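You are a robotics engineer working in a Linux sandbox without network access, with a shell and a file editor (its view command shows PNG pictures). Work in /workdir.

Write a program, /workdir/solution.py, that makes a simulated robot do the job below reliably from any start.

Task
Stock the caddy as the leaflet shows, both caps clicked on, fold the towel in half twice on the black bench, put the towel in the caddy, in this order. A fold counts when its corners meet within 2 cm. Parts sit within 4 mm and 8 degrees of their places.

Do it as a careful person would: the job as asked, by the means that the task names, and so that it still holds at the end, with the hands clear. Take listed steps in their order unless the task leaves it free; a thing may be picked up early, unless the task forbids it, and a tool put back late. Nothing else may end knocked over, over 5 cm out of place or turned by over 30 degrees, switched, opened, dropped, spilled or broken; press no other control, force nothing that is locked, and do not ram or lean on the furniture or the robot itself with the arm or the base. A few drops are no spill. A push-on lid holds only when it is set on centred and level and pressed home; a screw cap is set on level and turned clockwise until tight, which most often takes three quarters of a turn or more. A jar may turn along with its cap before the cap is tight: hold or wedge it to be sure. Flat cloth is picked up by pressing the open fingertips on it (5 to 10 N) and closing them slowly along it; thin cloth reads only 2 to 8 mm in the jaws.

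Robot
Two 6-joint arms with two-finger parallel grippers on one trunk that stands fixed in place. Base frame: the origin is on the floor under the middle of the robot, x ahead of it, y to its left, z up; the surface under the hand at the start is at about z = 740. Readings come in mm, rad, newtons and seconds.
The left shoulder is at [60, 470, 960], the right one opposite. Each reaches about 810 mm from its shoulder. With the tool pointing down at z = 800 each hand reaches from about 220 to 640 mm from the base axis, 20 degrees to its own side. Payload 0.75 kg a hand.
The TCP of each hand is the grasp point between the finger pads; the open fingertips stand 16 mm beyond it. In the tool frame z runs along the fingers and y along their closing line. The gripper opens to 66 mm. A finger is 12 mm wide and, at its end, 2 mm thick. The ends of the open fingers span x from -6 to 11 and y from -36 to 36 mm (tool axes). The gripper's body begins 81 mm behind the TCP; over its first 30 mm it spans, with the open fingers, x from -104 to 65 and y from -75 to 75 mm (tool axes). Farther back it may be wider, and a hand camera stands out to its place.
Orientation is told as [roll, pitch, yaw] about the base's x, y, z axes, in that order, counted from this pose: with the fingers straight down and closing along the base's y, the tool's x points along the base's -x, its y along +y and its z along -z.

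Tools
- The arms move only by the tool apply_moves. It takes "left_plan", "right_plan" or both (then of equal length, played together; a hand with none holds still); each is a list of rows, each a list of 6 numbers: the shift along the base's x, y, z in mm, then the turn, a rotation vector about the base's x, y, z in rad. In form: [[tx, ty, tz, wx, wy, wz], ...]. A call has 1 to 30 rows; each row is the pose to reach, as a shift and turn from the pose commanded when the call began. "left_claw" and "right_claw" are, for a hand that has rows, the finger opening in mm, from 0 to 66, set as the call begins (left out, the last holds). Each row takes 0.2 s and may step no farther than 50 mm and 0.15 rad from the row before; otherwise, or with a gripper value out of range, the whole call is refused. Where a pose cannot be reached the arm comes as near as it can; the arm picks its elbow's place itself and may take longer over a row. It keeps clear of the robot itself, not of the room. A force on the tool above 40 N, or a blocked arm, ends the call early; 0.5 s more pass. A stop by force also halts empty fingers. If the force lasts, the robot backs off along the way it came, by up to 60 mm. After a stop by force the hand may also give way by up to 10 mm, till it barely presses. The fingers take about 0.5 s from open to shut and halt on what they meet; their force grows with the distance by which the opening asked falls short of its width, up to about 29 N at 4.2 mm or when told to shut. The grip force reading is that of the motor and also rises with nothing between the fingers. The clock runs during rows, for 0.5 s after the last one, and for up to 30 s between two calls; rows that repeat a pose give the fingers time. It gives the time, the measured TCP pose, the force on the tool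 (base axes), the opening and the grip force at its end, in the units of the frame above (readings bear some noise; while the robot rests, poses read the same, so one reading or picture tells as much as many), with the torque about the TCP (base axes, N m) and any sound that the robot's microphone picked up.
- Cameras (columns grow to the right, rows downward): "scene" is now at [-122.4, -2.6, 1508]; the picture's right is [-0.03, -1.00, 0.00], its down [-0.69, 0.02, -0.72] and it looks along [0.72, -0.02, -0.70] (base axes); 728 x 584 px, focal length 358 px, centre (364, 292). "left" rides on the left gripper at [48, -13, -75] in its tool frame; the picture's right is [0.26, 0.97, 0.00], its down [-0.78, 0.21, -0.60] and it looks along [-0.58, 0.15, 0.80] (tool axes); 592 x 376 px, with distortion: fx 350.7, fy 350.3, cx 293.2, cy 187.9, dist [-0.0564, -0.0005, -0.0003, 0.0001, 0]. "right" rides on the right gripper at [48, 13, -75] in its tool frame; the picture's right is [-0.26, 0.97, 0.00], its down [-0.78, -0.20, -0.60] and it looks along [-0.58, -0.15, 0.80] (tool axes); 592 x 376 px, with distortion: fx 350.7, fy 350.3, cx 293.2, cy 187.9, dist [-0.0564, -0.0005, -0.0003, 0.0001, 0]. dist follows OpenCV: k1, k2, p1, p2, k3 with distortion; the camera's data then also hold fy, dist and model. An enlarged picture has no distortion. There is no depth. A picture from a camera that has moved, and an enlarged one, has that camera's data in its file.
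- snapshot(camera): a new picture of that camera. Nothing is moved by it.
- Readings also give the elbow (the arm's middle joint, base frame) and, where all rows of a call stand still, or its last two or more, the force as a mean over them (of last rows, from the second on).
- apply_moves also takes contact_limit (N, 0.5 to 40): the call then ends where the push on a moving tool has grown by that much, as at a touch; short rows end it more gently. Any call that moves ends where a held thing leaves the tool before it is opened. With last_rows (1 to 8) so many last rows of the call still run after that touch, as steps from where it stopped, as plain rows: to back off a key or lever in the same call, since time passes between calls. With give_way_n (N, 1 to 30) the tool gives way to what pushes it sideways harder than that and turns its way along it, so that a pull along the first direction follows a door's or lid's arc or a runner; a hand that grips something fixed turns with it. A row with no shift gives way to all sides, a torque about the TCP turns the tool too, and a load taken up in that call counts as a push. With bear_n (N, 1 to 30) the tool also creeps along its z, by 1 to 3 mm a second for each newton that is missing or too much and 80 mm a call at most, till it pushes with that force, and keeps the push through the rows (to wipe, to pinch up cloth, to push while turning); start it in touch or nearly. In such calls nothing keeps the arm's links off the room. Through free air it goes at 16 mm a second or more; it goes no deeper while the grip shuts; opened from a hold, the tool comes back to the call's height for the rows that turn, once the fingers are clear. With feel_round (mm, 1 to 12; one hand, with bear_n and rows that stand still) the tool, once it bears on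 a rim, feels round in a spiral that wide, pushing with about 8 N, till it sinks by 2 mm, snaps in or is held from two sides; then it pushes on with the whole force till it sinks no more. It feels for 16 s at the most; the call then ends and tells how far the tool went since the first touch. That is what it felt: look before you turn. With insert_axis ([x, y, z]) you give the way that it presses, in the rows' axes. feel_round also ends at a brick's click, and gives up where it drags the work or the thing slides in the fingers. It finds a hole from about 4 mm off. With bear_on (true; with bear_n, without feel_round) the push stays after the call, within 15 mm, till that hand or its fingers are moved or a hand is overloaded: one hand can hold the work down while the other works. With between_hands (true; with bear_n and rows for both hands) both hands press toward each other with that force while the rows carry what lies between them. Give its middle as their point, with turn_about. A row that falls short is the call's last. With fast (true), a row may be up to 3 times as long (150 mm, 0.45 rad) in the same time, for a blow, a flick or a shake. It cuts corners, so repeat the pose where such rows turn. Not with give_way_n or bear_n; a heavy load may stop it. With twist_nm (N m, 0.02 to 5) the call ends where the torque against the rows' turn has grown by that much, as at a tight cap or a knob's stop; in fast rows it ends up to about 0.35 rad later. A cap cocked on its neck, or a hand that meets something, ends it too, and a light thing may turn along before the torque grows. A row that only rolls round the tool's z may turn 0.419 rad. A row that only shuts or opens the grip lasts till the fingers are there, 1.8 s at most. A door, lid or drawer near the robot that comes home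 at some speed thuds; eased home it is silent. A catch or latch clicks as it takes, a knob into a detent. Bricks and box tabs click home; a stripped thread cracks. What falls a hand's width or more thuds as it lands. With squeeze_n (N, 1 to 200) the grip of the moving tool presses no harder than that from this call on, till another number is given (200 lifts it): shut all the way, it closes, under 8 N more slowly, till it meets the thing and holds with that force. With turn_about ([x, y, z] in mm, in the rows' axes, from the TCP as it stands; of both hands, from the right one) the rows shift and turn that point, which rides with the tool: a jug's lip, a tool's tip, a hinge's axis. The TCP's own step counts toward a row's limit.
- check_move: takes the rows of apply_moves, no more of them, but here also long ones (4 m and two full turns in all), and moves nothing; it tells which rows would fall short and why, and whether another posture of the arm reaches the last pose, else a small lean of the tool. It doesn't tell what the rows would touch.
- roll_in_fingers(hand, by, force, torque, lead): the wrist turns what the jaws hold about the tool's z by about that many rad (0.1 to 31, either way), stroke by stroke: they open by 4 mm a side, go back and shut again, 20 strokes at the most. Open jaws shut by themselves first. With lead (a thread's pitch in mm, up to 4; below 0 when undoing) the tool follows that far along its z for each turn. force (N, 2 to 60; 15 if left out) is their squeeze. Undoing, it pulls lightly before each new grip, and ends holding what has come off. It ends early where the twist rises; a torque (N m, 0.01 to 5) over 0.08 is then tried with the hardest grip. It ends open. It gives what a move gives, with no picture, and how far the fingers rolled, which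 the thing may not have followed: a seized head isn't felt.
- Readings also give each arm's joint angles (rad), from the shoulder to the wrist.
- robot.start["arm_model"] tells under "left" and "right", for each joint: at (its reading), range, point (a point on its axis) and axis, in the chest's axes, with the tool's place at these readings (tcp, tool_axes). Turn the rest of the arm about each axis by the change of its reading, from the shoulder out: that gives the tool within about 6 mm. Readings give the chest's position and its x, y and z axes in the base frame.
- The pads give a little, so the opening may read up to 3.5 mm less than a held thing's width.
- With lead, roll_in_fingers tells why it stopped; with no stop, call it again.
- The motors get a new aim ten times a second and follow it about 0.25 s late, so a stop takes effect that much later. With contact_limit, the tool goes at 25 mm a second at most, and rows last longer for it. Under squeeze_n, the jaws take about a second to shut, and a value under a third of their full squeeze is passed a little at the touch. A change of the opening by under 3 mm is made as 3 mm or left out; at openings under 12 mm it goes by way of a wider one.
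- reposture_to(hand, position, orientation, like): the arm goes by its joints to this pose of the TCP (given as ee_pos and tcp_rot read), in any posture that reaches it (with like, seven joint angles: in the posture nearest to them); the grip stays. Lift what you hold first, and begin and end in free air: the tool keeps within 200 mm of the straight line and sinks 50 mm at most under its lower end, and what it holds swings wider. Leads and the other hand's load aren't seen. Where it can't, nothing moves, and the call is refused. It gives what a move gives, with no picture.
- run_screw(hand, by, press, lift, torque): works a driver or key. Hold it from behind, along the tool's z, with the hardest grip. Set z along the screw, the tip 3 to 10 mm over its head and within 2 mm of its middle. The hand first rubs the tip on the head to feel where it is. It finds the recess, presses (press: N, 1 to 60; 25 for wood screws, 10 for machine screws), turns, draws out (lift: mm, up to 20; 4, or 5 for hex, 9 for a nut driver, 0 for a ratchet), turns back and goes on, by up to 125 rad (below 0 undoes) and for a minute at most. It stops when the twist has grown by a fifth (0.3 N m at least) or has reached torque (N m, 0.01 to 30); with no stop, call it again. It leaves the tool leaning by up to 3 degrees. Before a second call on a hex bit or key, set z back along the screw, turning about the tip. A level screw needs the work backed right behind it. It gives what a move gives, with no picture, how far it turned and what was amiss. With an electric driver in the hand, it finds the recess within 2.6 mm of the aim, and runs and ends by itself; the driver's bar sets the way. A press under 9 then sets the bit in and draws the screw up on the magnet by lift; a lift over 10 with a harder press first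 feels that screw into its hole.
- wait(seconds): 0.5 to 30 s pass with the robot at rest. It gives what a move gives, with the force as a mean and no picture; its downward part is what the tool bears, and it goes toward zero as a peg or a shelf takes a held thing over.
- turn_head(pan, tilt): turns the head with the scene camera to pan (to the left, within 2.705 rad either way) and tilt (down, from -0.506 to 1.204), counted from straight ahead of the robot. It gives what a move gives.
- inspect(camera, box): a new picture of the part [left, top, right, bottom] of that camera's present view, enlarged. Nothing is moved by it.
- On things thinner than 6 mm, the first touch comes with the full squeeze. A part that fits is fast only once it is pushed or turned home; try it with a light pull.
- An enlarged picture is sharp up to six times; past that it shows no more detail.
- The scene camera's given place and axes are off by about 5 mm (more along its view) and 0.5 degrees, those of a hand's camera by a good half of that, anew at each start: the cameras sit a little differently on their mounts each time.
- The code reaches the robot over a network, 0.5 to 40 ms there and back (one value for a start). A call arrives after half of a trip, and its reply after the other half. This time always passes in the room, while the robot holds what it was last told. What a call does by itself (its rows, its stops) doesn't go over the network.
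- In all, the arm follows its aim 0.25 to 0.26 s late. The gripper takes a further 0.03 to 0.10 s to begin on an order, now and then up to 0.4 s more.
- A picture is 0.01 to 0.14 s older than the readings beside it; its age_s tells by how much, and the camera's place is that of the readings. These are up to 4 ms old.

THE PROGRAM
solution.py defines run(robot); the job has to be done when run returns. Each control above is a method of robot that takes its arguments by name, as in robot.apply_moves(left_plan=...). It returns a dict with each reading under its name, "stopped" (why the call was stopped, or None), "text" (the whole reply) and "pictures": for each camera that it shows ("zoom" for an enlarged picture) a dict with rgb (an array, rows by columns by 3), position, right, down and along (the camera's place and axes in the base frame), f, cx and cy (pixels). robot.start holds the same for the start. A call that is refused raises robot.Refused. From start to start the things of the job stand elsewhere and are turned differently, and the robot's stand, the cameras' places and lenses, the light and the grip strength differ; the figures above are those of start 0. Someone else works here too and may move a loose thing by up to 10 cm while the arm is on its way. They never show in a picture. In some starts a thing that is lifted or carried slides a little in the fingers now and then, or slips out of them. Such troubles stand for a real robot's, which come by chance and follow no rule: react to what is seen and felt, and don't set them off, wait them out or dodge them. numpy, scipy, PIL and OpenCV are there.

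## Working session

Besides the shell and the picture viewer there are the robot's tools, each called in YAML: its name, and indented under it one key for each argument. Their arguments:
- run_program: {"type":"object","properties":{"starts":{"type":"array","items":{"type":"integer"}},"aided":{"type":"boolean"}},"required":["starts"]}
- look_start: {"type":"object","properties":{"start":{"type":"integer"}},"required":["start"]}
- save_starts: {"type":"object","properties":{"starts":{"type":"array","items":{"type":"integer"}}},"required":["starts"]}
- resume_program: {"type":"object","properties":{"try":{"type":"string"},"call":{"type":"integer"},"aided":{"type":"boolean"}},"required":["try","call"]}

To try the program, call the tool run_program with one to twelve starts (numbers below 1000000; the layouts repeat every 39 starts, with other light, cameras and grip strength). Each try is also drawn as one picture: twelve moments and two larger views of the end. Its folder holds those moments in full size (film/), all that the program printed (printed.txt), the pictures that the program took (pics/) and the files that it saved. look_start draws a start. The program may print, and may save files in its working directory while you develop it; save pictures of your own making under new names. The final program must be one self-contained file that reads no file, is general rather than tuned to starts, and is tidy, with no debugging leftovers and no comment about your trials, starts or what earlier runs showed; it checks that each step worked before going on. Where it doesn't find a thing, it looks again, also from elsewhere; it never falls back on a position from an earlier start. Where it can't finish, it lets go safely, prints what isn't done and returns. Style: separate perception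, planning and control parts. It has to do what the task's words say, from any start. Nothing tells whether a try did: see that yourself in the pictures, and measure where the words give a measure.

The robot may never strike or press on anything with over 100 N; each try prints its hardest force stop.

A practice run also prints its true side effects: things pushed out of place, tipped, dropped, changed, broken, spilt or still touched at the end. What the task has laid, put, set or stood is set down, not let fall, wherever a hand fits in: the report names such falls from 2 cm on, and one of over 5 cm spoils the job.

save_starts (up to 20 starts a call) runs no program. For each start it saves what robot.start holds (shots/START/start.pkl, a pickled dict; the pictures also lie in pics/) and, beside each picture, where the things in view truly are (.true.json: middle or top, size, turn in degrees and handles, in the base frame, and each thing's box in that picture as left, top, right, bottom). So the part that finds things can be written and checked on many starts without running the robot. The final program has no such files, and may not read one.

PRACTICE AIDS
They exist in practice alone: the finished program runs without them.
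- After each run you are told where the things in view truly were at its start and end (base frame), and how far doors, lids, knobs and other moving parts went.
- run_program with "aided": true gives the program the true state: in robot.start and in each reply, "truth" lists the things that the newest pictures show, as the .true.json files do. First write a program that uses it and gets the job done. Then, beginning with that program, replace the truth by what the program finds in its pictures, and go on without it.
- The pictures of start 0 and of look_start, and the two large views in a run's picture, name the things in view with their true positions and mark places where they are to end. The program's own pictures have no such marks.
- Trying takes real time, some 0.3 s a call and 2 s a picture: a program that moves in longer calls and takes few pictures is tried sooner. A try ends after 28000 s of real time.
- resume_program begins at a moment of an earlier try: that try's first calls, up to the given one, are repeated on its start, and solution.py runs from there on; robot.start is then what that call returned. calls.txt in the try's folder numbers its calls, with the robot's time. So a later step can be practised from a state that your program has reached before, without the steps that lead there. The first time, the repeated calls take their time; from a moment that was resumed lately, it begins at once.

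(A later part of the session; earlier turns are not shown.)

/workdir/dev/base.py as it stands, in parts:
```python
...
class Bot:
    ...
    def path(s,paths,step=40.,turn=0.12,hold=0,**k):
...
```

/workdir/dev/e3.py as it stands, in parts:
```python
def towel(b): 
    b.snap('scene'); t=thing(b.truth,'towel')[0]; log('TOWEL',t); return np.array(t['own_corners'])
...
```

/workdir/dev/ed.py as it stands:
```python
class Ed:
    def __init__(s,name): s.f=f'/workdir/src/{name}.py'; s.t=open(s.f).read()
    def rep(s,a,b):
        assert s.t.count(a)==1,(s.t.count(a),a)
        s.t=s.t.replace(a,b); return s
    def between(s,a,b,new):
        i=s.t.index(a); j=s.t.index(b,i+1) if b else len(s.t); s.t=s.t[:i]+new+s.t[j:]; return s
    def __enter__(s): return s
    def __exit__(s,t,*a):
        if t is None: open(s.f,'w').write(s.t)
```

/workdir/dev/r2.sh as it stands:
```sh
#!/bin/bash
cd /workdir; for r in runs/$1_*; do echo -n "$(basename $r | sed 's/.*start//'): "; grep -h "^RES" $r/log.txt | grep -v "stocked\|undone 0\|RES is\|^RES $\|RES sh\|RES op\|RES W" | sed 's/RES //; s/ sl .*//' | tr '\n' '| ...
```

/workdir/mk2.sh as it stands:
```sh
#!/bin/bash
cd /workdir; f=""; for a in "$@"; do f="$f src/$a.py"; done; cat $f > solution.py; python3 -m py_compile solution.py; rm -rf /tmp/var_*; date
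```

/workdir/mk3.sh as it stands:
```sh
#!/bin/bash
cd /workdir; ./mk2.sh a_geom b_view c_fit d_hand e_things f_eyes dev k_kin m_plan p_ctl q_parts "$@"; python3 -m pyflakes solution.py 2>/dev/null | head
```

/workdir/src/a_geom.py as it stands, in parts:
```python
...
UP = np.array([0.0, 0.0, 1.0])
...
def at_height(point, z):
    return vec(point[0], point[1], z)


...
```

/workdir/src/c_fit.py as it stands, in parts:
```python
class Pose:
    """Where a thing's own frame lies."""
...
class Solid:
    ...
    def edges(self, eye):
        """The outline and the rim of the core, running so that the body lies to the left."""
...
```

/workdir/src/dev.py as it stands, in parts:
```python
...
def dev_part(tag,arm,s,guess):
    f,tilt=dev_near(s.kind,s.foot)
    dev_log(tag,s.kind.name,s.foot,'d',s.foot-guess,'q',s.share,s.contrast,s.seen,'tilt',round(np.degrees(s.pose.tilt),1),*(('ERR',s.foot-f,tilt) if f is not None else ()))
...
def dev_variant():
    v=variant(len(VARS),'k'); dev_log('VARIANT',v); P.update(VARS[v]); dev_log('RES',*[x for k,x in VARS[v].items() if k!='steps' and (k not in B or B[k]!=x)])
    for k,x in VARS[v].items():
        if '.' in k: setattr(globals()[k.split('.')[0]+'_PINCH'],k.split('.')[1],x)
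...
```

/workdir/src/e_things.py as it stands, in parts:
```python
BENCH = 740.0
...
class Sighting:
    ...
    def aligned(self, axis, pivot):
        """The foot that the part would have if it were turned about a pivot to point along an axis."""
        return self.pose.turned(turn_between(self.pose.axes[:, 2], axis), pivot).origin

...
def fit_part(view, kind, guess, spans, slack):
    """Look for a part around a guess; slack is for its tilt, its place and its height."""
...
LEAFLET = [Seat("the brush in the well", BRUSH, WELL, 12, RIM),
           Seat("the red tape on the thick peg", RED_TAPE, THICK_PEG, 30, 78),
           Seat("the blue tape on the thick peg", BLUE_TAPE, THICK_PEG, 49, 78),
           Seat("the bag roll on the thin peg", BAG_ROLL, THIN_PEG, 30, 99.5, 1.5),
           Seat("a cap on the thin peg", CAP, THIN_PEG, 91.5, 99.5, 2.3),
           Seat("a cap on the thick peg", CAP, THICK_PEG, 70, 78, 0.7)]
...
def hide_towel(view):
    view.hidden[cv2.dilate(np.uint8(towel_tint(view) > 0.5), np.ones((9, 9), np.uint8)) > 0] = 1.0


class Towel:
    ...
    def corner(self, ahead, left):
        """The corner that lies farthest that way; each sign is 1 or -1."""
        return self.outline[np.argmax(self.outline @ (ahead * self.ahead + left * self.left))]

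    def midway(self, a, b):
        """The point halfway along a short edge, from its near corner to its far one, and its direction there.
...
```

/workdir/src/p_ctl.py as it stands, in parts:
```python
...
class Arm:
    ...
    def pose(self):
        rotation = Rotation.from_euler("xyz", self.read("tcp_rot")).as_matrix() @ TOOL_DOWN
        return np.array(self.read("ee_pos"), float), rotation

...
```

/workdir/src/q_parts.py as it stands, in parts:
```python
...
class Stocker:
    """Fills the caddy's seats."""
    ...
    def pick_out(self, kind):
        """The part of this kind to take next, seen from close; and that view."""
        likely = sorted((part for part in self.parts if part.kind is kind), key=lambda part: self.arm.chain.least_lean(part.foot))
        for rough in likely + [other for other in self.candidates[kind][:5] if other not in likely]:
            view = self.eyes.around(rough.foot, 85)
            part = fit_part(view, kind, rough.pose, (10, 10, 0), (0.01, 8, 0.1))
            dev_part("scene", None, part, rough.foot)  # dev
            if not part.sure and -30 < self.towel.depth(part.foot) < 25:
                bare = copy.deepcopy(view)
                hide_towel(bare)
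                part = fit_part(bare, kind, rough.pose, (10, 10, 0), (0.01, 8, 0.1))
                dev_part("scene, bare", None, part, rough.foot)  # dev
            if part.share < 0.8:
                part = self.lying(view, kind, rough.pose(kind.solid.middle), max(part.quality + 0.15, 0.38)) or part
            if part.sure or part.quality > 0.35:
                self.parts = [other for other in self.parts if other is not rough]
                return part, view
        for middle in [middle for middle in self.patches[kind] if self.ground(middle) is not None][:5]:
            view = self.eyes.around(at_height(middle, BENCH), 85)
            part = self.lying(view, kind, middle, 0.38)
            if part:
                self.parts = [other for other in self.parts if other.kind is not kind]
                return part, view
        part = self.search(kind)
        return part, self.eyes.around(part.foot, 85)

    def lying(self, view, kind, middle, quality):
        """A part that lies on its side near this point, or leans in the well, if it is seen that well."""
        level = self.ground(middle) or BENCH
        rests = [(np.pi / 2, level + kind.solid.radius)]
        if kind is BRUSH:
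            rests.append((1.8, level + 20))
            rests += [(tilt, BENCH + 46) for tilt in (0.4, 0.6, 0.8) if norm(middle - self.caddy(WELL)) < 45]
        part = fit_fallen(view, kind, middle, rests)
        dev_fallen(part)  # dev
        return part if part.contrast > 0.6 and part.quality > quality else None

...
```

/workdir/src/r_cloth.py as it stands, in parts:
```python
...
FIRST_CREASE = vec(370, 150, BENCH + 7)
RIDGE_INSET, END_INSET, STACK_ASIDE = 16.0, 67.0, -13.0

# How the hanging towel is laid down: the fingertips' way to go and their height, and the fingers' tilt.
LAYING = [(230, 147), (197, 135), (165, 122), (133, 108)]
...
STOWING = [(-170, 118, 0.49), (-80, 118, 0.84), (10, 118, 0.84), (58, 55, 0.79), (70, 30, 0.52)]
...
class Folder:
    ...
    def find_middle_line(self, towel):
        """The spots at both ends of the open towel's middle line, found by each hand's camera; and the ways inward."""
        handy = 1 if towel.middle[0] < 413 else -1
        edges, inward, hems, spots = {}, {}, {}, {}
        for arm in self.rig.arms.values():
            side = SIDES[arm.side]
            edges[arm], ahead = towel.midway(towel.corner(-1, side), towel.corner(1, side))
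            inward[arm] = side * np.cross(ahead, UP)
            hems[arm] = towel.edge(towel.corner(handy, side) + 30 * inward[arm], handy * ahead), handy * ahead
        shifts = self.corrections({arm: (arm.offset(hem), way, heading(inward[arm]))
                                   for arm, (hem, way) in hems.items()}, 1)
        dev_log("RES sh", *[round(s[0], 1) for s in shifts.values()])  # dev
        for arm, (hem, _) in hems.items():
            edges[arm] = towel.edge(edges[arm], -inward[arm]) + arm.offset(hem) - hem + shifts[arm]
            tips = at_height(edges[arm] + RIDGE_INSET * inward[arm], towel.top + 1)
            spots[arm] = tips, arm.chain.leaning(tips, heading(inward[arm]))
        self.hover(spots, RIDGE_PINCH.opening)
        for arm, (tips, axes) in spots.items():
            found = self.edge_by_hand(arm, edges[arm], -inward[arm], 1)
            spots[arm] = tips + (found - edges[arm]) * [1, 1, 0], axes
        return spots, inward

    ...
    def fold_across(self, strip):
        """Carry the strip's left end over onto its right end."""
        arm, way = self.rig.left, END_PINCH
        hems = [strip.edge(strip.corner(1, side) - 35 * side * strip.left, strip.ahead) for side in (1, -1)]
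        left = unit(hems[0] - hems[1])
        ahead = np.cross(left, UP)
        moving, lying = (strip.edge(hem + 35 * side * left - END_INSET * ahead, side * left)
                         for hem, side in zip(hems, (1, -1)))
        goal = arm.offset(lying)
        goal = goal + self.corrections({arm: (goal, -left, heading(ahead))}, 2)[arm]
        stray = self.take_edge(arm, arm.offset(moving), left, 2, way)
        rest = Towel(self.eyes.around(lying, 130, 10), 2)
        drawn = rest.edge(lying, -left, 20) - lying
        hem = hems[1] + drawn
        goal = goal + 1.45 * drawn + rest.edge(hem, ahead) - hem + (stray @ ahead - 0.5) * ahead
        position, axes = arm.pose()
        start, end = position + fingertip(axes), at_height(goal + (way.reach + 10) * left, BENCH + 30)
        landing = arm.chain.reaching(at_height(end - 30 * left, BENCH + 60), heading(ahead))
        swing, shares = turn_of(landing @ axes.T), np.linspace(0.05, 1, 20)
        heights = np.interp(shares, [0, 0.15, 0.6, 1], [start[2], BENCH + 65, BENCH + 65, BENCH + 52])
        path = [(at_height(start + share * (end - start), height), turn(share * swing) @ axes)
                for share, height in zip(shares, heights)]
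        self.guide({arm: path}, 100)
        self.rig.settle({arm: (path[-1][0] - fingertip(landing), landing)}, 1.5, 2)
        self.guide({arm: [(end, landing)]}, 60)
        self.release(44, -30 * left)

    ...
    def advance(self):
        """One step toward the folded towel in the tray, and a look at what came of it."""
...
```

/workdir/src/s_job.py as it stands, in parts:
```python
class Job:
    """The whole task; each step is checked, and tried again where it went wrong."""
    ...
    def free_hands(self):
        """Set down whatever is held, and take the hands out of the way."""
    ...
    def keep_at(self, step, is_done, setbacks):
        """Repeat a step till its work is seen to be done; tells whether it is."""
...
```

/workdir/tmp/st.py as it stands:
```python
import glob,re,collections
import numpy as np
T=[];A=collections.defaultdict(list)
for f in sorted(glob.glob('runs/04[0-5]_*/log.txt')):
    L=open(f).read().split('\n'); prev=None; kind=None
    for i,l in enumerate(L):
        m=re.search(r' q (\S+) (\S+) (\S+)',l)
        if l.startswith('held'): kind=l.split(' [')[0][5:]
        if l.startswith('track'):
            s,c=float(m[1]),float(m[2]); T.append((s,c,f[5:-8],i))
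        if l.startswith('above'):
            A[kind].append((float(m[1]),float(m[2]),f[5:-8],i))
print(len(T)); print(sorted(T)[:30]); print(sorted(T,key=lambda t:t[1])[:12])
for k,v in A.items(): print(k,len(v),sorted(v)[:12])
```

View /workdir/tmp/m.png

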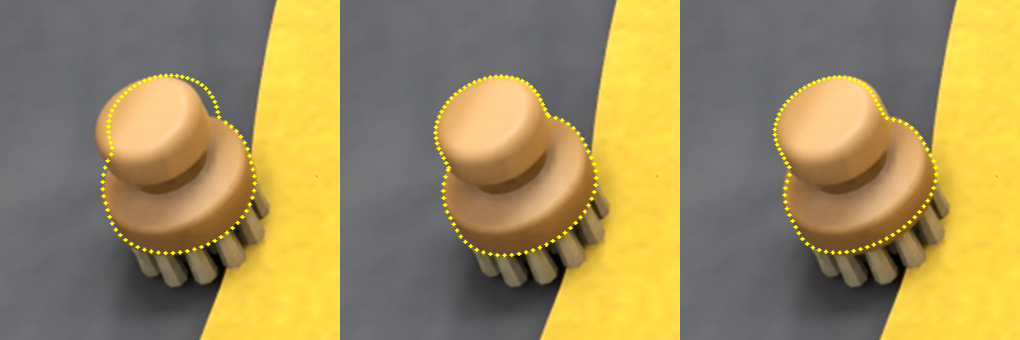

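```bash
cd /workdir && python3 - <<'P'
import sys; sys.path.insert(0,'dev')
from ed import Ed
with Ed('q_parts') as e:
    e.between('            part = fit_part(view, kind, rough.pose, (10, 10, 0), (0.01, 8, 0.1))\n            dev_part("scene", None, part, rough.foot)','            if part.share < 0.8:\n                part = self.lying','''            part = self.standing(view, rough)
''')
    e.rep('''    def lying(self, view, kind, middle, quality):''','''    def standing(self, view, rough):
        """The part that stands near a rough sighting; it may lean on the towel's edge, or be partly under it."""
        kind, depth = rough.kind, self.towel.depth
        part = fit_part(view, kind, rough.pose, (10, 10, 0), (0.01, 8, 0.1))
        dev_part("scene", None, part, rough.foot)  # dev
        if part.share >= 0.8 or not -30 < depth(part.foot) < 25:
            return part
        other = fit_part(view, kind, Pose(at_height(part.foot, BENCH + 3)), (10, 10, 0), (0.1, 8, 2))
        dev_part("scene, leaning", None, other, rough.foot)  # dev
        if other.share > 0.85 and not other.fallen and depth(other.pose(100 * UP)) < depth(other.foot) - 5:
            other.pose, other.by_scene = Pose(other.aligned(UP, other.pose(kind.tips * UP))), False
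            return other
        if part.sure:
            return part
        bare = copy.deepcopy(view)
        hide_towel(bare)
        return fit_part(bare, kind, rough.pose, (10, 10, 0), (0.01, 8, 0.1))

    def lying(self, view, kind, middle, quality):''')
with Ed('r_cloth') as e:
    e.rep('(way.reach + 10) * left','(way.reach + 9) * left')
    e.rep('''RIDGE_INSET, END_INSET, STACK_ASIDE = 16.0, 67.0, -13.0
''','''RIDGE_INSET, END_INSET, STACK_ASIDE = 16.0, 67.0, -13.0
RIDGE_AHEAD = {"left": 2.3, "right": 0.3}
''')
    e.rep('''            edges[arm], ahead = towel.midway(towel.corner(-1, side), towel.corner(1, side))
            inward[arm] = side * np.cross(ahead, UP)
''','''            middle, ahead = towel.midway(towel.corner(-1, side), towel.corner(1, side))
            edges[arm], inward[arm] = middle + RIDGE_AHEAD[arm.side] * ahead, side * np.cross(ahead, UP)
''')
P
sed -n '/def pick_out/,/def standing/p' src/q_parts.py; ./mk3.sh r_cloth x_v s_job; sed -n 28,36p runs/070_start35/calls.txt | cut -c1-150
```

```text
    def pick_out(self, kind):
        """The part of this kind to take next, seen from close; and that view."""
        likely = sorted((part for part in self.parts if part.kind is kind), key=lambda part: self.arm.chain.least_lean(part.foot))
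        for rough in likely + [other for other in self.candidates[kind][:5] if other not in likely]:
            view = self.eyes.around(rough.foot, 85)
            part = self.standing(view, rough)
            if part.share < 0.8:
                part = self.lying(view, kind, rough.pose(kind.solid.middle), max(part.quality + 0.15, 0.38)) or part
            if part.sure or part.quality > 0.35:
                self.parts = [other for other in self.parts if other is not rough]
                return part, view
        for middle in [middle for middle in self.patches[kind] if self.ground(middle) is not None][:5]:
            view = self.eyes.around(at_height(middle, BENCH), 85)
            part = self.lying(view, kind, middle, 0.38)
            if part:
                self.parts = [other for other in self.parts if other.kind is not kind]
                return part, view
        part = self.search(kind)
        return part, self.eyes.around(part.foot, 85)

    def standing(self, view, rough):
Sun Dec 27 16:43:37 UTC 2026
28 44.2 s apply_moves
29 46.3 s apply_moves
30 46.3 s inspect
31 49.7 s apply_moves
32 50.5 s reposture_to
33 50.5 s inspect
34 50.7 s inspect
35 51.4 s inspect
36 56.3 s apply_moves
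```

```bash
cd /workdir && cat > src/x_n.py <<'P'
def run(robot):
    dev_variant()
    job=Job(robot); st=job.stocker
    job.keep_at(job.prepare, lambda: job.folder.known, 2)
    for seat in LEAFLET[:1]:
        job.keep_at(lambda: st.advance(seat), lambda: seat in st.filled, 5)
    job.free_hands()
P
./mk3.sh r_cloth x_v s_job x_n
```

```text
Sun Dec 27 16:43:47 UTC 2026
```

resume_program:
  try: "070_start35"
  call: 32
  aided: true

```text
start 35: the program ran to its end; ended at 134 s after 79 calls; force stops 0; side effects: none; picture: runs/074_start35/film.png
truly, at the start (base frame, mm): round brush middle [440.0, 243.0, 768.0], turned 170.0 degrees; red tape roll middle [451.0, 503.0, 749.0], turned -115.0 degrees; blue tape roll middle [672.0, 306.0, 749.0], turned 110.0 degrees; waste bag roll middle [494.0, 333.0, 770.0], turned 121.0 degrees; peg cap middle [352.0, 290.0, 748.0], turned 1.0 degrees; peg cap middle [697.0, 161.0, 748.0], turned -103.0 degrees; towel middle [529.0, 14.0, 743.0], its own corners [[370.0, 218.0, 743.0], [383.0, -184.0, 743.0], [680.0, -184.0, 743.0], [667.0, 218.0, 743.0]], 100% lying open; black bench top [614.0, -30.0, 740.0], turned 0.0 degrees; caddy top [460.0, -375.0, 744.0], turned -90.0 degrees; caddy middle [498.0, -375.0, 790.0], turned -90.0 degrees
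truly, at the end (base frame, mm): round brush middle [620.0, -304.0, 780.0], turned 116.0 degrees; red tape roll middle [451.0, 503.0, 749.0], turned -115.0 degrees; blue tape roll middle [672.0, 306.0, 749.0], turned 110.0 degrees; waste bag roll middle [494.0, 333.0, 770.0], turned 121.0 degrees; peg cap middle [352.0, 290.0, 748.0], turned 1.0 degrees; peg cap middle [697.0, 161.0, 748.0], turned -103.0 degrees; towel middle [529.0, 14.0, 743.0], its own corners [[370.0, 218.0, 743.0], [383.0, -184.0, 743.0], [680.0, -184.0, 743.0], [667.0, 218.0, 743.0]], 100% lying open; black bench top [614.0, -30.0, 740.0], turned 0.0 degrees; caddy top [460.0, -375.0, 744.0], turned -90.0 degrees; caddy middle [498.0, -375.0, 790.0], turned -90.0 degrees
```

```bash
cd /workdir && r=$(ls -d runs/074*); echo $r; grep -v "^ #" $r/log.txt | cut -c1-200 | head -50
```

```text
runs/074_start35
VARIANT 0
RES
scene caddy [459.5, -389.9, 739.8] yaw -0.2 tilt 0.5 q 0.96 0.99 536 true [460.0, -375.0, 744.0] -90.0
survey bag roll [494.8, 322.8, 740.0] 0.81 red tape [451.6, 493.4, 740.0] 0.81 cap [351.4, 280.5, 740.0] 0.77 cap [699.8, 149.3, 740.0] 0.6 brush [446.4, 217.1, 740.0] 0.78 blue tape [673.3, 295.1, 74
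mount left None
balance left 100 [0.97, 1.01, 1.02]
mount right [-1.4, 0.7, 2.86]
balance right 371 [0.99, 1.01, 1.0]
scene caddy [459.5, -389.9, 739.8] yaw -0.2 tilt 0.6 q 0.97 0.99 536 true [460.0, -375.0, 744.0] -90.0
survey bag roll [494.8, 322.7, 740.0] 0.8 red tape [451.7, 493.3, 740.0] 0.76 cap [351.4, 280.4, 740.0] 0.77 cap [699.8, 149.3, 740.0] 0.59 brush [446.3, 217.0, 740.0] 0.76 blue tape [673.3, 295.1, 74
hand caddy [456.4, -382.8, 743.3] yaw 3.2 tilt 1.8 q 0.89 0.98 292 d [-2.14, 16.97, -2.28] true [460.0, -375.0, 744.0] -90.0
skew [0.8, -1.6, -3.43] caddy [461.4, -375.3, 740.9]
scene brush [446.8, 215.6, 740.0] d [0.5, -1.45, 0.0] q 0.41 0.56 82 tilt 0.6 ERR [2.82, -10.45, -2.99] 9
scene, leaning brush [442.5, 210.7, 744.5] d [-3.78, -6.32, 4.52] q 1.0 0.84 85 tilt 9.0 ERR [-1.46, -15.32, 1.52] 9
grasp left brush [443.0, 216.3, 744.1] yaw -0.59 lean 0.32 shift 0.0
mount left [2.19, -2.26, 5.72]
sight brush [439.4, 225.5, 743.7] d [-3.56, 9.23, -0.36] q 1.0 1.0 53 tilt 11.3 ERR [-4.56, -0.45, 0.72] 9
settled 0 [0.68]
sight brush [442.6, 225.9, 744.4] d [0.91, -16.76, -1.2] q 0.94 0.96 72 tilt 11.6 ERR [-1.44, -0.06, 1.42] 9
settled 0 [1.27]
sight brush [442.9, 225.2, 744.4] d [-2.89, -15.73, 2.2] q 0.97 1.0 66 tilt 11.7 ERR [-1.12, -0.83, 1.4] 9
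settled 1 [1.32]
sight brush [443.9, 226.4, 744.6] d [-1.86, -13.23, 2.58] q 1.0 0.97 72 tilt 11.7 ERR [-0.08, 0.4, 1.64] 9
miss [-1.69, -3.14, 0.89]
settled 1 [0.76]
sight brush [443.6, 226.3, 744.4] d [-1.9, -8.69, 1.2] q 1.0 0.96 75 tilt 11.7 ERR [-0.42, 0.33, 1.38] 9
miss [-0.28, 0.49, 0.58]
relay [432.6, -45.2, 746.0] lean 0.32
carry at 24.0
held brush [15.4, -8.7, 50.8] d [-2.59, -8.6, 0.59] dax [3.53, 11.33, 0.17] q 1.0 0.95 52 true [429.0, -51.0, 757.0] 8
drop from brush [[434.0, -50.0, 750.0], 4] over 1.4 []
let go brush [436.0, -44.3, 746.8] d [0.4, -0.55, -5.16] q 0.99 0.95 72 tilt 4.0 ERR [-0.99, 4.72, 1.8] 0
scene brush [435.6, -61.3, 746.0] d [3.02, -16.14, 0.01] q 0.99 0.8 81 tilt 0.4 ERR [-1.41, -12.32, 1.01] 0
scene caddy [459.5, -389.8, 739.8] yaw -0.2 tilt 0.5 q 0.96 0.99 536 true [460.0, -375.0, 744.0] -90.0
survey bag roll [494.7, 322.8, 740.0] 0.8 red tape [451.7, 493.5, 740.0] 0.77 cap [351.4, 280.5, 740.0] 0.75 cap [699.8, 149.3, 740.0] 0.62 brush [434.4, -61.1, 746.0] 0.91 blue tape [673.3, 295.1, 74
scene brush [435.6, -61.5, 746.0] d [1.12, -0.38, 0.01] q 0.98 0.79 80 tilt 0.4 ERR [-1.44, -12.48, 1.01] 0
grasp right brush [435.6, -61.5, 746.0] yaw 0.84 lean 0.12 shift 0.0
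sight brush [437.0, -53.0, 744.2] d [-0.14, -3.95, -2.72] q 1.0 0.95 76 tilt 1.1 ERR [0.03, -4.03, -0.76] 0
settled 0 [1.61]
sight brush [437.2, -53.0, 744.3] d [0.3, -1.63, -0.01] q 0.99 0.95 77 tilt 1.1 ERR [0.17, -4.03, -0.74] 0
settled 0 [1.05]
sight brush [437.5, -52.0, 744.0] d [0.49, -0.39, -0.27] q 0.98 0.93 80 tilt 1.0 ERR [0.51, -3.03, -1.03] 0
miss [-0.38, 0.57, 0.23]
carry at 54.9
held brush [9.2, -1.0, 51.3] d [0.09, -0.86, -0.76] dax [0.22, 1.04, -0.01] q 1.0 0.94 57 true [540.0, -304.0, 794.0] 1
track [459.7, -389.9, 739.8] yaw -0.1 tilt 0.7 q 0.85 0.94 536 true [460.0, -375.0, 744.0] -90.0
settled 3 [1.74]
held brush [9.7, -1.1, 51.9] d [0.48, -0.17, 0.57] dax [-0.98, 0.22, 0.14] q 0.96 0.93 57 true [625.0, -304.0, 778.0] 2
above [459.5, -376.8, 739.8] yaw 0.2 tilt 0.1 q 0.79 0.97 120 d [-1.96, -0.41, -0.81] true [460.0, -375.0, 744.0] -90.0
line up miss [2.9, -1.0, 26.5] tilt 0.75
```

```bash
cd /workdir && ./mk3.sh r_cloth x_v s_job
```

```text
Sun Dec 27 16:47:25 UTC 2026
```

run_program:
  starts: [2000,2001,2002,2003,2004,2005,2006,2007,2008,2009,2010,2011]
  aided: true

```text
start 2000: the program ran to its end; ended at 549 s after 486 calls; force stops 0; side effects: none; picture: runs/075_start2000/film.png
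truly, at the start (base frame, mm): round brush middle [400.0, 376.0, 768.0], turned 38.0 degrees; red tape roll middle [377.0, 259.0, 749.0], turned 157.0 degrees; blue tape roll middle [570.0, 386.0, 749.0], turned -74.0 degrees; waste bag roll middle [460.0, 214.0, 770.0], turned -62.0 degrees; peg cap middle [480.0, 300.0, 748.0], turned 6.0 degrees; peg cap middle [492.0, 386.0, 748.0], turned -97.0 degrees; towel middle [501.0, -31.0, 743.0], its own corners [[339.0, 171.0, 743.0], [357.0, -231.0, 743.0], [654.0, -227.0, 743.0], [636.0, 175.0, 743.0]], 100% lying open; black bench top [614.0, -30.0, 740.0], turned 0.0 degrees; caddy top [460.0, -375.0, 744.0], turned -90.0 degrees
truly, at the end (base frame, mm): round brush middle [617.0, -306.0, 780.0], turned -25.0 degrees; red tape roll middle [618.0, -380.0, 779.0], turned 89.0 degrees; blue tape roll middle [619.0, -381.0, 798.0], turned -167.0 degrees; waste bag roll middle [617.0, -451.0, 800.0], turned -138.0 degrees; peg cap middle [618.0, -381.0, 818.0], turned -70.0 degrees; peg cap middle [617.0, -451.0, 840.0], turned 169.0 degrees; towel middle [448.0, -392.0, 759.0], its own corners [[373.0, -312.0, 765.0], [376.0, -302.0, 747.0], [374.0, -296.0, 752.0], [373.0, -303.0, 759.0]], 25% lying open; black bench top [614.0, -30.0, 740.0], turned 0.0 degrees; caddy top [456.0, -376.0, 744.0], turned -90.0 degrees; caddy middle [493.0, -376.0, 790.0], turned -90.0 degrees
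The caddy is stocked and the folded towel lies in it.

start 2001: the program ran to its end; ended at 586 s after 447 calls; force stops 0; side effects: none; picture: runs/075_start2001/film.png
truly, at the start (base frame, mm): round brush middle [458.0, 405.0, 768.0], turned 3.0 degrees; red tape roll middle [364.0, 427.0, 749.0], turned -58.0 degrees; blue tape roll middle [367.0, 337.0, 749.0], turned -120.0 degrees; waste bag roll middle [699.0, 206.0, 770.0], turned 132.0 degrees; peg cap middle [619.0, 348.0, 748.0], turned -80.0 degrees; peg cap middle [559.0, 253.0, 748.0], turned -177.0 degrees; towel middle [540.0, -32.0, 743.0], its own corners [[376.0, 168.0, 743.0], [398.0, -233.0, 743.0], [695.0, -226.0, 743.0], [673.0, 175.0, 743.0]], 100% lying open; black bench top [614.0, -30.0, 740.0], turned 0.0 degrees; caddy top [460.0, -375.0, 744.0], turned -90.0 degrees; caddy middle [498.0, -375.0, 790.0], turned -90.0 degrees
truly, at the end (base frame, mm): round brush middle [623.0, -305.0, 780.0], turned -75.0 degrees; red tape roll middle [622.0, -380.0, 779.0], turned 166.0 degrees; blue tape roll middle [622.0, -380.0, 798.0], turned 166.0 degrees; waste bag roll middle [620.0, -450.0, 800.0], turned 47.0 degrees; peg cap middle [448.0, -202.0, 754.0], turned -132.0 degrees; peg cap middle [559.0, 253.0, 748.0], turned -177.0 degrees; towel middle [537.0, -32.0, 743.0], its own corners [[376.0, 168.0, 743.0], [390.0, -227.0, 743.0], [688.0, -229.0, 743.0], [673.0, 173.0, 743.0]], 100% lying open; black bench top [614.0, -30.0, 740.0], turned 0.0 degrees; caddy top [459.0, -375.0, 744.0], turned -91.0 degrees; caddy middle [496.0, -375.0, 790.0], turned -91.0 degrees
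Setback: the cap does not go on
Setback: there is no clear way to grip it
Setback: there is no clear way to grip it
Setback: there is no clear way to grip it
Setback: there is no clear way to grip it
Setback: there is no clear way to grip it
Not done: a cap on the thin peg; a cap on the thick peg; the towel's first fold; the towel's second fold; the towel in the caddy.

start 2002: the program ran to its end; ended at 412 s after 382 calls; force stops 0; side effects: none; picture: runs/075_start2002/film.png
truly, at the start (base frame, mm): round brush middle [354.0, 318.0, 768.0], turned 38.0 degrees; red tape roll middle [528.0, 365.0, 749.0], turned 97.0 degrees; blue tape roll middle [441.0, 251.0, 749.0], turned -114.0 degrees; waste bag roll middle [555.0, 252.0, 770.0], turned -148.0 degrees; peg cap middle [453.0, 355.0, 748.0], turned -151.0 degrees; peg cap middle [334.0, 238.0, 748.0], turned -132.0 degrees; towel middle [512.0, -27.0, 743.0], its own corners [[377.0, 194.0, 743.0], [345.0, -207.0, 743.0], [641.0, -240.0, 743.0], [672.0, 160.0, 743.0]], 100% lying open; black bench top [614.0, -30.0, 740.0], turned 0.0 degrees; caddy top [460.0, -375.0, 744.0], turned -90.0 degrees
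truly, at the end (base frame, mm): round brush middle [621.0, -303.0, 780.0], turned -30.0 degrees; red tape roll middle [624.0, -379.0, 779.0], turned 11.0 degrees; blue tape roll middle [624.0, -379.0, 798.0], turned -179.0 degrees; waste bag roll middle [623.0, -450.0, 800.0], turned 133.0 degrees; peg cap middle [453.0, 355.0, 748.0], turned -151.0 degrees; peg cap middle [624.0, -449.0, 840.0], turned 162.0 degrees; towel middle [512.0, -27.0, 743.0], its own corners [[377.0, 194.0, 743.0], [345.0, -207.0, 743.0], [641.0, -240.0, 743.0], [672.0, 160.0, 743.0]], 100% lying open; black bench top [614.0, -30.0, 740.0], turned 0.0 degrees; caddy top [461.0, -377.0, 744.0], turned -89.0 degrees; caddy middle [499.0, -376.0, 790.0], turned -89.0 degrees
Setback: the cap is not where it was
Setback: the cap is not where it was
Setback: the cap is not where it was
Setback: the cap is not where it was
Setback: the cap is not where it was
Setback: the cap is not where it was
Not done: a cap on the thick peg; the towel's first fold; the towel's second fold; the towel in the caddy.

start 2003: the program ran to its end; ended at 405 s after 372 calls; force stops 0; side effects: none; picture: runs/075_start2003/film.png
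truly, at the start (base frame, mm): round brush middle [488.0, 400.0, 768.0], turned -170.0 degrees; red tape roll middle [432.0, 273.0, 749.0], turned -108.0 degrees; blue tape roll middle [345.0, 325.0, 749.0], turned -36.0 degrees; waste bag roll middle [616.0, 442.0, 770.0], turned 18.0 degrees; peg cap middle [678.0, 197.0, 748.0], turned 102.0 degrees; peg cap middle [422.0, 397.0, 748.0], turned -113.0 degrees; towel middle [401.0, -3.0, 743.0], its own corners [[248.0, 205.0, 743.0], [251.0, -197.0, 743.0], [548.0, -205.0, 743.0], [545.0, 197.0, 743.0]], 100% lying open; black bench top [564.0, -30.0, 740.0], turned 0.0 degrees; caddy top [410.0, -375.0, 744.0], turned -90.0 degrees; caddy middle [448.0, -375.0, 790.0], turned -90.0 degrees
truly, at the end (base frame, mm): round brush middle [571.0, -302.0, 780.0], turned 99.0 degrees; red tape roll middle [573.0, -379.0, 779.0], turned 167.0 degrees; blue tape roll middle [573.0, -379.0, 798.0], turned -120.0 degrees; waste bag roll middle [572.0, -449.0, 800.0], turned -102.0 degrees; peg cap middle [572.0, -449.0, 840.0], turned 7.0 degrees; peg cap middle [422.0, 397.0, 748.0], turned -113.0 degrees; towel middle [401.0, -3.0, 743.0], its own corners [[248.0, 205.0, 743.0], [251.0, -197.0, 743.0], [548.0, -205.0, 743.0], [545.0, 197.0, 743.0]], 100% lying open; black bench top [564.0, -30.0, 740.0], turned 0.0 degrees; caddy top [410.0, -375.0, 744.0], turned -90.0 degrees; caddy middle [448.0, -375.0, 790.0], turned -90.0 degrees
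Setback: the bag roll is not where it was
Setback: the cap is not where it was
Setback: the cap is not where it was
Setback: the cap is not where it was
Setback: the cap is not where it was
Setback: the cap is not where it was
Setback: the cap is not where it was
Not done: a cap on the thick peg; the towel's first fold; the towel's second fold; the towel in the caddy.

start 2004: the program ran to its end; ended at 530 s after 480 calls; force stops 0; side effects: none; picture: runs/075_start2004/film.png
truly, at the start (base frame, mm): round brush middle [697.0, 350.0, 768.0], turned -23.0 degrees; red tape roll middle [594.0, 323.0, 749.0], turned 7.0 degrees; blue tape roll middle [426.0, 238.0, 749.0], turned -90.0 degrees; waste bag roll middle [565.0, 233.0, 770.0], turned -97.0 degrees; peg cap middle [333.0, 224.0, 748.0], turned 162.0 degrees; peg cap middle [680.0, 186.0, 748.0], turned -170.0 degrees; towel middle [467.0, -38.0, 743.0], its own corners [[307.0, 166.0, 743.0], [321.0, -236.0, 743.0], [618.0, -236.0, 743.0], [604.0, 166.0, 743.0]], 100% lying open; black bench top [614.0, -30.0, 740.0], turned 0.0 degrees; caddy top [460.0, -375.0, 744.0], turned -90.0 degrees; caddy middle [498.0, -375.0, 790.0], turned -90.0 degrees
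truly, at the end (base frame, mm): round brush middle [620.0, -303.0, 780.0], turned -103.0 degrees; red tape roll middle [623.0, -380.0, 779.0], turned -74.0 degrees; blue tape roll middle [623.0, -379.0, 798.0], turned -162.0 degrees; waste bag roll middle [622.0, -449.0, 800.0], turned -179.0 degrees; peg cap middle [622.0, -379.0, 818.0], turned 107.0 degrees; peg cap middle [622.0, -449.0, 840.0], turned 108.0 degrees; towel middle [452.0, -399.0, 760.0], its own corners [[365.0, -327.0, 766.0], [365.0, -337.0, 747.0], [364.0, -324.0, 751.0], [363.0, -324.0, 759.0]], 24% lying open; black bench top [614.0, -30.0, 740.0], turned 0.0 degrees; caddy top [460.0, -375.0, 744.0], turned -90.0 degrees; caddy middle [498.0, -375.0, 790.0], turned -90.0 degrees
The caddy is stocked and the folded towel lies in it.

start 2005: the program ran to its end; ended at 588 s after 552 calls; force stops 0; side effects: none; picture: runs/075_start2005/film.png
truly, at the start (base frame, mm): round brush middle [694.0, 175.0, 768.0], turned -110.0 degrees; red tape roll middle [450.0, 475.0, 749.0], turned 87.0 degrees; blue tape roll middle [530.0, 311.0, 749.0], turned -80.0 degrees; waste bag roll middle [553.0, 225.0, 770.0], turned -176.0 degrees; peg cap middle [576.0, 393.0, 748.0], turned -132.0 degrees; peg cap middle [345.0, 274.0, 748.0], turned 160.0 degrees; towel middle [458.0, -44.0, 743.0], its own corners [[300.0, 161.0, 743.0], [311.0, -241.0, 743.0], [608.0, -243.0, 743.0], [597.0, 159.0, 743.0]], 100% lying open; black bench top [564.0, -30.0, 740.0], turned 0.0 degrees; caddy top [410.0, -375.0, 744.0], turned -90.0 degrees; caddy middle [448.0, -375.0, 790.0], turned -90.0 degrees
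truly, at the end (base frame, mm): round brush middle [571.0, -303.0, 780.0], turned 179.0 degrees; red tape roll middle [573.0, -378.0, 779.0], turned -22.0 degrees; blue tape roll middle [573.0, -378.0, 798.0], turned -169.0 degrees; waste bag roll middle [572.0, -449.0, 800.0], turned 92.0 degrees; peg cap middle [572.0, -449.0, 840.0], turned 120.0 degrees; peg cap middle [572.0, -379.0, 818.0], turned 80.0 degrees; towel middle [423.0, -388.0, 758.0], its own corners [[354.0, -298.0, 766.0], [343.0, -317.0, 747.0], [336.0, -302.0, 750.0], [347.0, -297.0, 759.0]], 26% lying open; black bench top [564.0, -30.0, 740.0], turned 0.0 degrees; caddy top [410.0, -375.0, 744.0], turned -90.0 degrees; caddy middle [448.0, -375.0, 790.0], turned -90.0 degrees
truly, parts that move: mailer tuck flap turns from 90 (shut) to 0 (open) degrees: -0 at the start, -0 to -0 on the way, -0 at the end
Setback: a move was cut short (stopped in row 8 (right hand): the held thing left the tool; the commanded pose is now the measured one)
Setback: a move was cut short (stopped in row 8 (right hand): the held thing left the tool; the commanded pose is now the measured one)
The caddy is stocked and the folded towel lies in it.

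start 2006: the program ran to its end; ended at 555 s after 489 calls; force stops 0; side effects: none; picture: runs/075_start2006/film.png
truly, at the start (base frame, mm): round brush middle [530.0, 409.0, 768.0], turned 131.0 degrees; red tape roll middle [734.0, 240.0, 749.0], turned 179.0 degrees; blue tape roll middle [470.0, 252.0, 749.0], turned -136.0 degrees; waste bag roll middle [643.0, 308.0, 770.0], turned -72.0 degrees; peg cap middle [344.0, 235.0, 748.0], turned 56.0 degrees; peg cap middle [554.0, 213.0, 748.0], turned -97.0 degrees; towel middle [498.0, -37.0, 743.0], its own corners [[348.0, 174.0, 743.0], [345.0, -229.0, 743.0], [642.0, -241.0, 743.0], [645.0, 161.0, 743.0]], 100% lying open; black bench top [614.0, -30.0, 740.0], turned 0.0 degrees; caddy top [460.0, -375.0, 744.0], turned -90.0 degrees; caddy middle [498.0, -375.0, 790.0], turned -90.0 degrees
truly, at the end (base frame, mm): round brush middle [622.0, -303.0, 780.0], turned 51.0 degrees; red tape roll middle [624.0, -378.0, 779.0], turned 95.0 degrees; blue tape roll middle [624.0, -379.0, 798.0], turned 155.0 degrees; waste bag roll middle [624.0, -449.0, 800.0], turned -161.0 degrees; peg cap middle [624.0, -379.0, 818.0], turned -2.0 degrees; peg cap middle [625.0, -449.0, 840.0], turned -176.0 degrees; towel middle [456.0, -394.0, 759.0], its own corners [[391.0, -311.0, 767.0], [382.0, -304.0, 747.0], [384.0, -294.0, 752.0], [388.0, -298.0, 760.0]], 26% lying open; black bench top [614.0, -30.0, 740.0], turned 0.0 degrees; caddy top [462.0, -377.0, 744.0], turned -89.0 degrees; caddy middle [499.0, -377.0, 790.0], turned -89.0 degrees
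The caddy is stocked and the folded towel lies in it.

start 2007: the program ran to its end; ended at 553 s after 486 calls; force stops 0; side effects: none; picture: runs/075_start2007/film.png
truly, at the start (base frame, mm): round brush middle [349.0, 470.0, 768.0], turned -139.0 degrees; red tape roll middle [593.0, 269.0, 749.0], turned 174.0 degrees; blue tape roll middle [245.0, 227.0, 749.0], turned 11.0 degrees; waste bag roll middle [318.0, 216.0, 770.0], turned 42.0 degrees; peg cap middle [566.0, 190.0, 748.0], turned -123.0 degrees; peg cap middle [321.0, 313.0, 748.0], turned -5.0 degrees; towel middle [389.0, -21.0, 743.0], its own corners [[237.0, 188.0, 743.0], [238.0, -215.0, 743.0], [535.0, -224.0, 743.0], [534.0, 179.0, 743.0]], 100% lying open; black bench top [514.0, -30.0, 740.0], turned 0.0 degrees; caddy top [360.0, -375.0, 744.0], turned -90.0 degrees; caddy middle [398.0, -375.0, 790.0], turned -90.0 degrees
truly, at the end (base frame, mm): round brush middle [522.0, -304.0, 780.0], turned 118.0 degrees; red tape roll middle [523.0, -380.0, 779.0], turned 87.0 degrees; blue tape roll middle [522.0, -379.0, 798.0], turned -62.0 degrees; waste bag roll middle [522.0, -450.0, 800.0], turned -29.0 degrees; peg cap middle [522.0, -449.0, 840.0], turned 150.0 degrees; peg cap middle [522.0, -379.0, 818.0], turned -79.0 degrees; towel middle [337.0, -383.0, 758.0], its own corners [[253.0, -315.0, 765.0], [258.0, -298.0, 747.0], [254.0, -293.0, 752.0], [256.0, -299.0, 759.0]], 26% lying open; black bench top [514.0, -30.0, 740.0], turned 0.0 degrees; caddy top [360.0, -375.0, 744.0], turned -90.0 degrees; caddy middle [398.0, -375.0, 790.0], turned -90.0 degrees; leaflet middle [721.0, -337.0, 873.0], turned -91.0 degrees
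The caddy is stocked and the folded towel lies in it.

start 2008: the program ran to its end; ended at 521 s after 473 calls; force stops 0; side effects: none; picture: runs/075_start2008/film.png
truly, at the start (base frame, mm): round brush middle [304.0, 379.0, 768.0], turned 1.0 degrees; red tape roll middle [377.0, 408.0, 749.0], turned 18.0 degrees; blue tape roll middle [523.0, 238.0, 749.0], turned 62.0 degrees; waste bag roll middle [711.0, 417.0, 770.0], turned 144.0 degrees; peg cap middle [576.0, 339.0, 748.0], turned -50.0 degrees; peg cap middle [504.0, 373.0, 748.0], turned -1.0 degrees; towel middle [476.0, -37.0, 743.0], its own corners [[339.0, 183.0, 743.0], [311.0, -219.0, 743.0], [606.0, -249.0, 743.0], [635.0, 151.0, 743.0]], 100% lying open; black bench top [564.0, -30.0, 740.0], turned 0.0 degrees; caddy top [410.0, -375.0, 744.0], turned -90.0 degrees; caddy middle [448.0, -375.0, 790.0], turned -90.0 degrees
truly, at the end (base frame, mm): round brush middle [573.0, -303.0, 780.0], turned -67.0 degrees; red tape roll middle [573.0, -378.0, 779.0], turned -72.0 degrees; blue tape roll middle [573.0, -379.0, 798.0], turned -14.0 degrees; waste bag roll middle [572.0, -449.0, 800.0], turned 36.0 degrees; peg cap middle [572.0, -449.0, 840.0], turned -140.0 degrees; peg cap middle [572.0, -379.0, 818.0], turned -89.0 degrees; towel middle [413.0, -390.0, 758.0], its own corners [[338.0, -315.0, 766.0], [341.0, -307.0, 747.0], [336.0, -295.0, 751.0], [333.0, -302.0, 759.0]], 26% lying open; black bench top [564.0, -30.0, 740.0], turned 0.0 degrees; caddy top [410.0, -375.0, 744.0], turned -90.0 degrees; caddy middle [448.0, -375.0, 790.0], turned -90.0 degrees
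The caddy is stocked and the folded towel lies in it.

start 2009: the program ran to its end; ended at 553 s after 481 calls; force stops 0; side effects: none; picture: runs/075_start2009/film.png
truly, at the start (base frame, mm): round brush middle [444.0, 320.0, 768.0], turned 17.0 degrees; red tape roll middle [432.0, 480.0, 749.0], turned 155.0 degrees; blue tape roll middle [709.0, 334.0, 749.0], turned -157.0 degrees; waste bag roll middle [377.0, 349.0, 770.0], turned 101.0 degrees; peg cap middle [552.0, 262.0, 748.0], turned 118.0 degrees; peg cap middle [415.0, 239.0, 748.0], turned -163.0 degrees; towel middle [504.0, -8.0, 743.0], its own corners [[359.0, 206.0, 743.0], [346.0, -196.0, 743.0], [642.0, -215.0, 743.0], [655.0, 186.0, 743.0]], 100% lying open; black bench top [614.0, -30.0, 740.0], turned 0.0 degrees; caddy top [460.0, -375.0, 744.0], turned -90.0 degrees; caddy middle [498.0, -375.0, 790.0], turned -90.0 degrees
truly, at the end (base frame, mm): round brush middle [622.0, -303.0, 780.0], turned -52.0 degrees; red tape roll middle [623.0, -378.0, 779.0], turned 57.0 degrees; blue tape roll middle [623.0, -378.0, 798.0], turned 119.0 degrees; waste bag roll middle [621.0, -449.0, 800.0], turned 19.0 degrees; peg cap middle [622.0, -449.0, 840.0], turned 38.0 degrees; peg cap middle [622.0, -379.0, 818.0], turned 136.0 degrees; towel middle [452.0, -385.0, 758.0], its own corners [[383.0, -303.0, 768.0], [380.0, -296.0, 747.0], [376.0, -287.0, 752.0], [377.0, -292.0, 760.0]], 27% lying open; black bench top [614.0, -30.0, 740.0], turned 0.0 degrees; caddy top [460.0, -375.0, 744.0], turned -90.0 degrees; caddy middle [498.0, -375.0, 790.0], turned -90.0 degrees
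The caddy is stocked and the folded towel lies in it.

start 2010: the program ran to its end; ended at 525 s after 454 calls; force stops 0; side effects: none; picture: runs/075_start2010/film.png
truly, at the start (base frame, mm): round brush middle [326.0, 361.0, 768.0], turned -10.0 degrees; red tape roll middle [272.0, 240.0, 749.0], turned 47.0 degrees; blue tape roll middle [500.0, 319.0, 749.0], turned -70.0 degrees; waste bag roll middle [521.0, 221.0, 770.0], turned -172.0 degrees; peg cap middle [697.0, 287.0, 748.0], turned -153.0 degrees; peg cap middle [636.0, 211.0, 748.0], turned 9.0 degrees; towel middle [431.0, -33.0, 743.0], its own corners [[286.0, 181.0, 743.0], [273.0, -221.0, 743.0], [570.0, -240.0, 743.0], [582.0, 162.0, 743.0]], 100% lying open; black bench top [564.0, -30.0, 740.0], turned 0.0 degrees; caddy top [410.0, -375.0, 744.0], turned -90.0 degrees
truly, at the end (base frame, mm): round brush middle [570.0, -304.0, 780.0], turned -87.0 degrees; red tape roll middle [573.0, -379.0, 779.0], turned -16.0 degrees; blue tape roll middle [573.0, -379.0, 798.0], turned -159.0 degrees; waste bag roll middle [573.0, -449.0, 800.0], turned 91.0 degrees; peg cap middle [572.0, -449.0, 840.0], turned 107.0 degrees; peg cap middle [572.0, -379.0, 818.0], turned -83.0 degrees; towel middle [394.0, -391.0, 758.0], its own corners [[326.0, -309.0, 767.0], [320.0, -303.0, 747.0], [322.0, -292.0, 751.0], [321.0, -298.0, 760.0]], 26% lying open; black bench top [564.0, -30.0, 740.0], turned 0.0 degrees; caddy top [410.0, -375.0, 744.0], turned -90.0 degrees; caddy middle [448.0, -375.0, 790.0], turned -90.0 degrees
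The caddy is stocked and the folded towel lies in it.

start 2011: the program ran to its end; ended at 430 s after 373 calls; force stops 0; side effects: none; picture: runs/075_start2011/film.png
truly, at the start (base frame, mm): round brush middle [423.0, 231.0, 768.0], turned 116.0 degrees; red tape roll middle [308.0, 250.0, 749.0], turned -131.0 degrees; blue tape roll middle [674.0, 166.0, 749.0], turned -164.0 degrees; waste bag roll middle [429.0, 372.0, 770.0], turned -118.0 degrees; peg cap middle [504.0, 214.0, 748.0], turned -39.0 degrees; peg cap middle [359.0, 356.0, 748.0], turned -88.0 degrees; towel middle [427.0, -97.0, 743.0], its own corners [[278.0, 114.0, 743.0], [273.0, -288.0, 743.0], [569.0, -302.0, 743.0], [575.0, 100.0, 743.0]], 100% lying open; black bench top [564.0, -80.0, 740.0], turned 0.0 degrees; caddy top [410.0, -425.0, 744.0], turned -90.0 degrees
truly, at the end (base frame, mm): round brush middle [571.0, -353.0, 780.0], turned 44.0 degrees; red tape roll middle [572.0, -429.0, 779.0], turned 155.0 degrees; blue tape roll middle [573.0, -430.0, 798.0], turned 119.0 degrees; waste bag roll middle [572.0, -499.0, 800.0], turned 135.0 degrees; peg cap middle [504.0, 214.0, 748.0], turned -39.0 degrees; peg cap middle [572.0, -499.0, 840.0], turned 171.0 degrees; towel middle [427.0, -97.0, 743.0], its own corners [[278.0, 114.0, 743.0], [273.0, -288.0, 743.0], [569.0, -302.0, 743.0], [575.0, 100.0, 743.0]], 100% lying open; black bench top [564.0, -80.0, 740.0], turned 0.0 degrees; caddy top [410.0, -425.0, 744.0], turned -90.0 degrees; caddy middle [448.0, -425.0, 790.0], turned -90.0 degrees
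Setback: the cap is not where it was
Setback: the cap is not where it was
Setback: the cap is not where it was
Setback: the cap is not where it was
Setback: the cap is not where it was
Setback: the cap is not where it was
Setback: the cap is not where it was
Setback: the cap is not where it was
Not done: a cap on the thick peg; the towel's first fold; the towel's second fold; the towel in the caddy.
```

```bash
cd /workdir; dev/r2.sh 075; python3 dev/st.py 075 | tail -5
```

```text
2000: RES|F1 [1,-11] [2,-11]|2 11 [[1,1],[1,-10],[1,-8]]|3 16 [[3,10],[2,-6],[3,1]]|
2001: RES|FAIL 408 the cap does not go on|FAIL 426 there is no clear way to grip it|FAIL 431 there is no clear way to grip it|FAIL 436 there is no clear way to grip it|FAIL 441 there is no clear way to grip it|FAIL 446 there is no clear way to grip it|undone 5|
2002: RES|FAIL 345 the cap is not where it was|FAIL 352 the cap is not where it was|FAIL 359 the cap is not where it was|FAIL 366 the cap is not where it was|FAIL 373 the cap is not where it was|FAIL 380 the cap is not where it was|undone 4|
2003: RES|FAIL 188 the bag roll is not where it was|FAIL 329 the cap is not where it was|FAIL 336 the cap is not where it was|FAIL 345 the cap is not where it was|FAIL 352 the cap is not where it was|FAIL 363 the cap is not where it was|FAIL 370 the cap is not where it was|undone 4|
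2004: RES|F1 [3,-9] [-4,-6]|2 13 [[-5,7],[-3,-6],[-3,-3]]|3 13 [[0,-10],[1,-13],[2,-13]]|
2005: RES|FAIL 121  8 (right hand): the held thing le|FAIL 140  8 (right hand): the held thing le|F1 [8,-14] [5,-14]|2 22 [[-17,-7],[4,-14],[-8,-16]]|3 22 [[-11,-19],[7,-15],[-4,-20]]|
2006: RES|F1 [6,-11] [1,-10]|2 16 [[-9,2],[1,-10],[-5,-9]]|3 18 [[-9,7],[-2,-10],[-6,-6]]|
2007: RES|F1 [0,-11] [1,-10]|2 15 [[1,3],[2,-10],[-3,-11]]|3 22 [[5,17],[4,-5],[2,1]]|
2008: RES|F1 [8,-13] [4,-12]|2 13 [[-2,-2],[5,-11],[6,-12]]|3 20 [[3,8],[5,-12],[8,-5]]|
2009: RES|F1 [8,-14] [5,-13]|2 17 [[-6,0],[5,-13],[2,-14]]|3 17 [[-3,7],[4,-9],[3,-4]]|
2010: RES|F1 [8,-13] [-1,-12]|2 13 [[-10,-3],[-1,-12],[-2,-12]]|3 17 [[-6,6],[-2,-11],[-1,-5]]|
2011: RES|FAIL 267 the cap is not where it was|FAIL 276 the cap is not where it was|FAIL 334 the cap is not where it was|FAIL 341 the cap is not where it was|FAIL 348 the cap is not where it was|FAIL 355 the cap is not where it was|FAIL 362 the cap is not where it was|FAIL 371 the cap is not where it was|undone 4|
F1 mean [  5.2 -12.    1.6 -11. ] sd [3.2 1.7 2.9 2.3]
2 mean [ -5.9   0.1   1.8 -10.8  -1.5 -10.6] sd [5.7 4.  2.7 2.3 4.1 3.7]
W-2 mean [ 4.8  3.6 -2.2 -0.1 -0.4  1. ] sd [1.  1.5 0.7 0.6 0.9 0.7]
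3-W mean [-1.1 -0.5  2.9  0.8  2.8  3.2] sd [ 2.  11.2  2.4  4.   2.4  7.3]
3 mean [ -2.2   3.2   2.4 -10.1   0.9  -6.4] sd [ 5.6 11.   3.   3.2  4.1  6.6]
```

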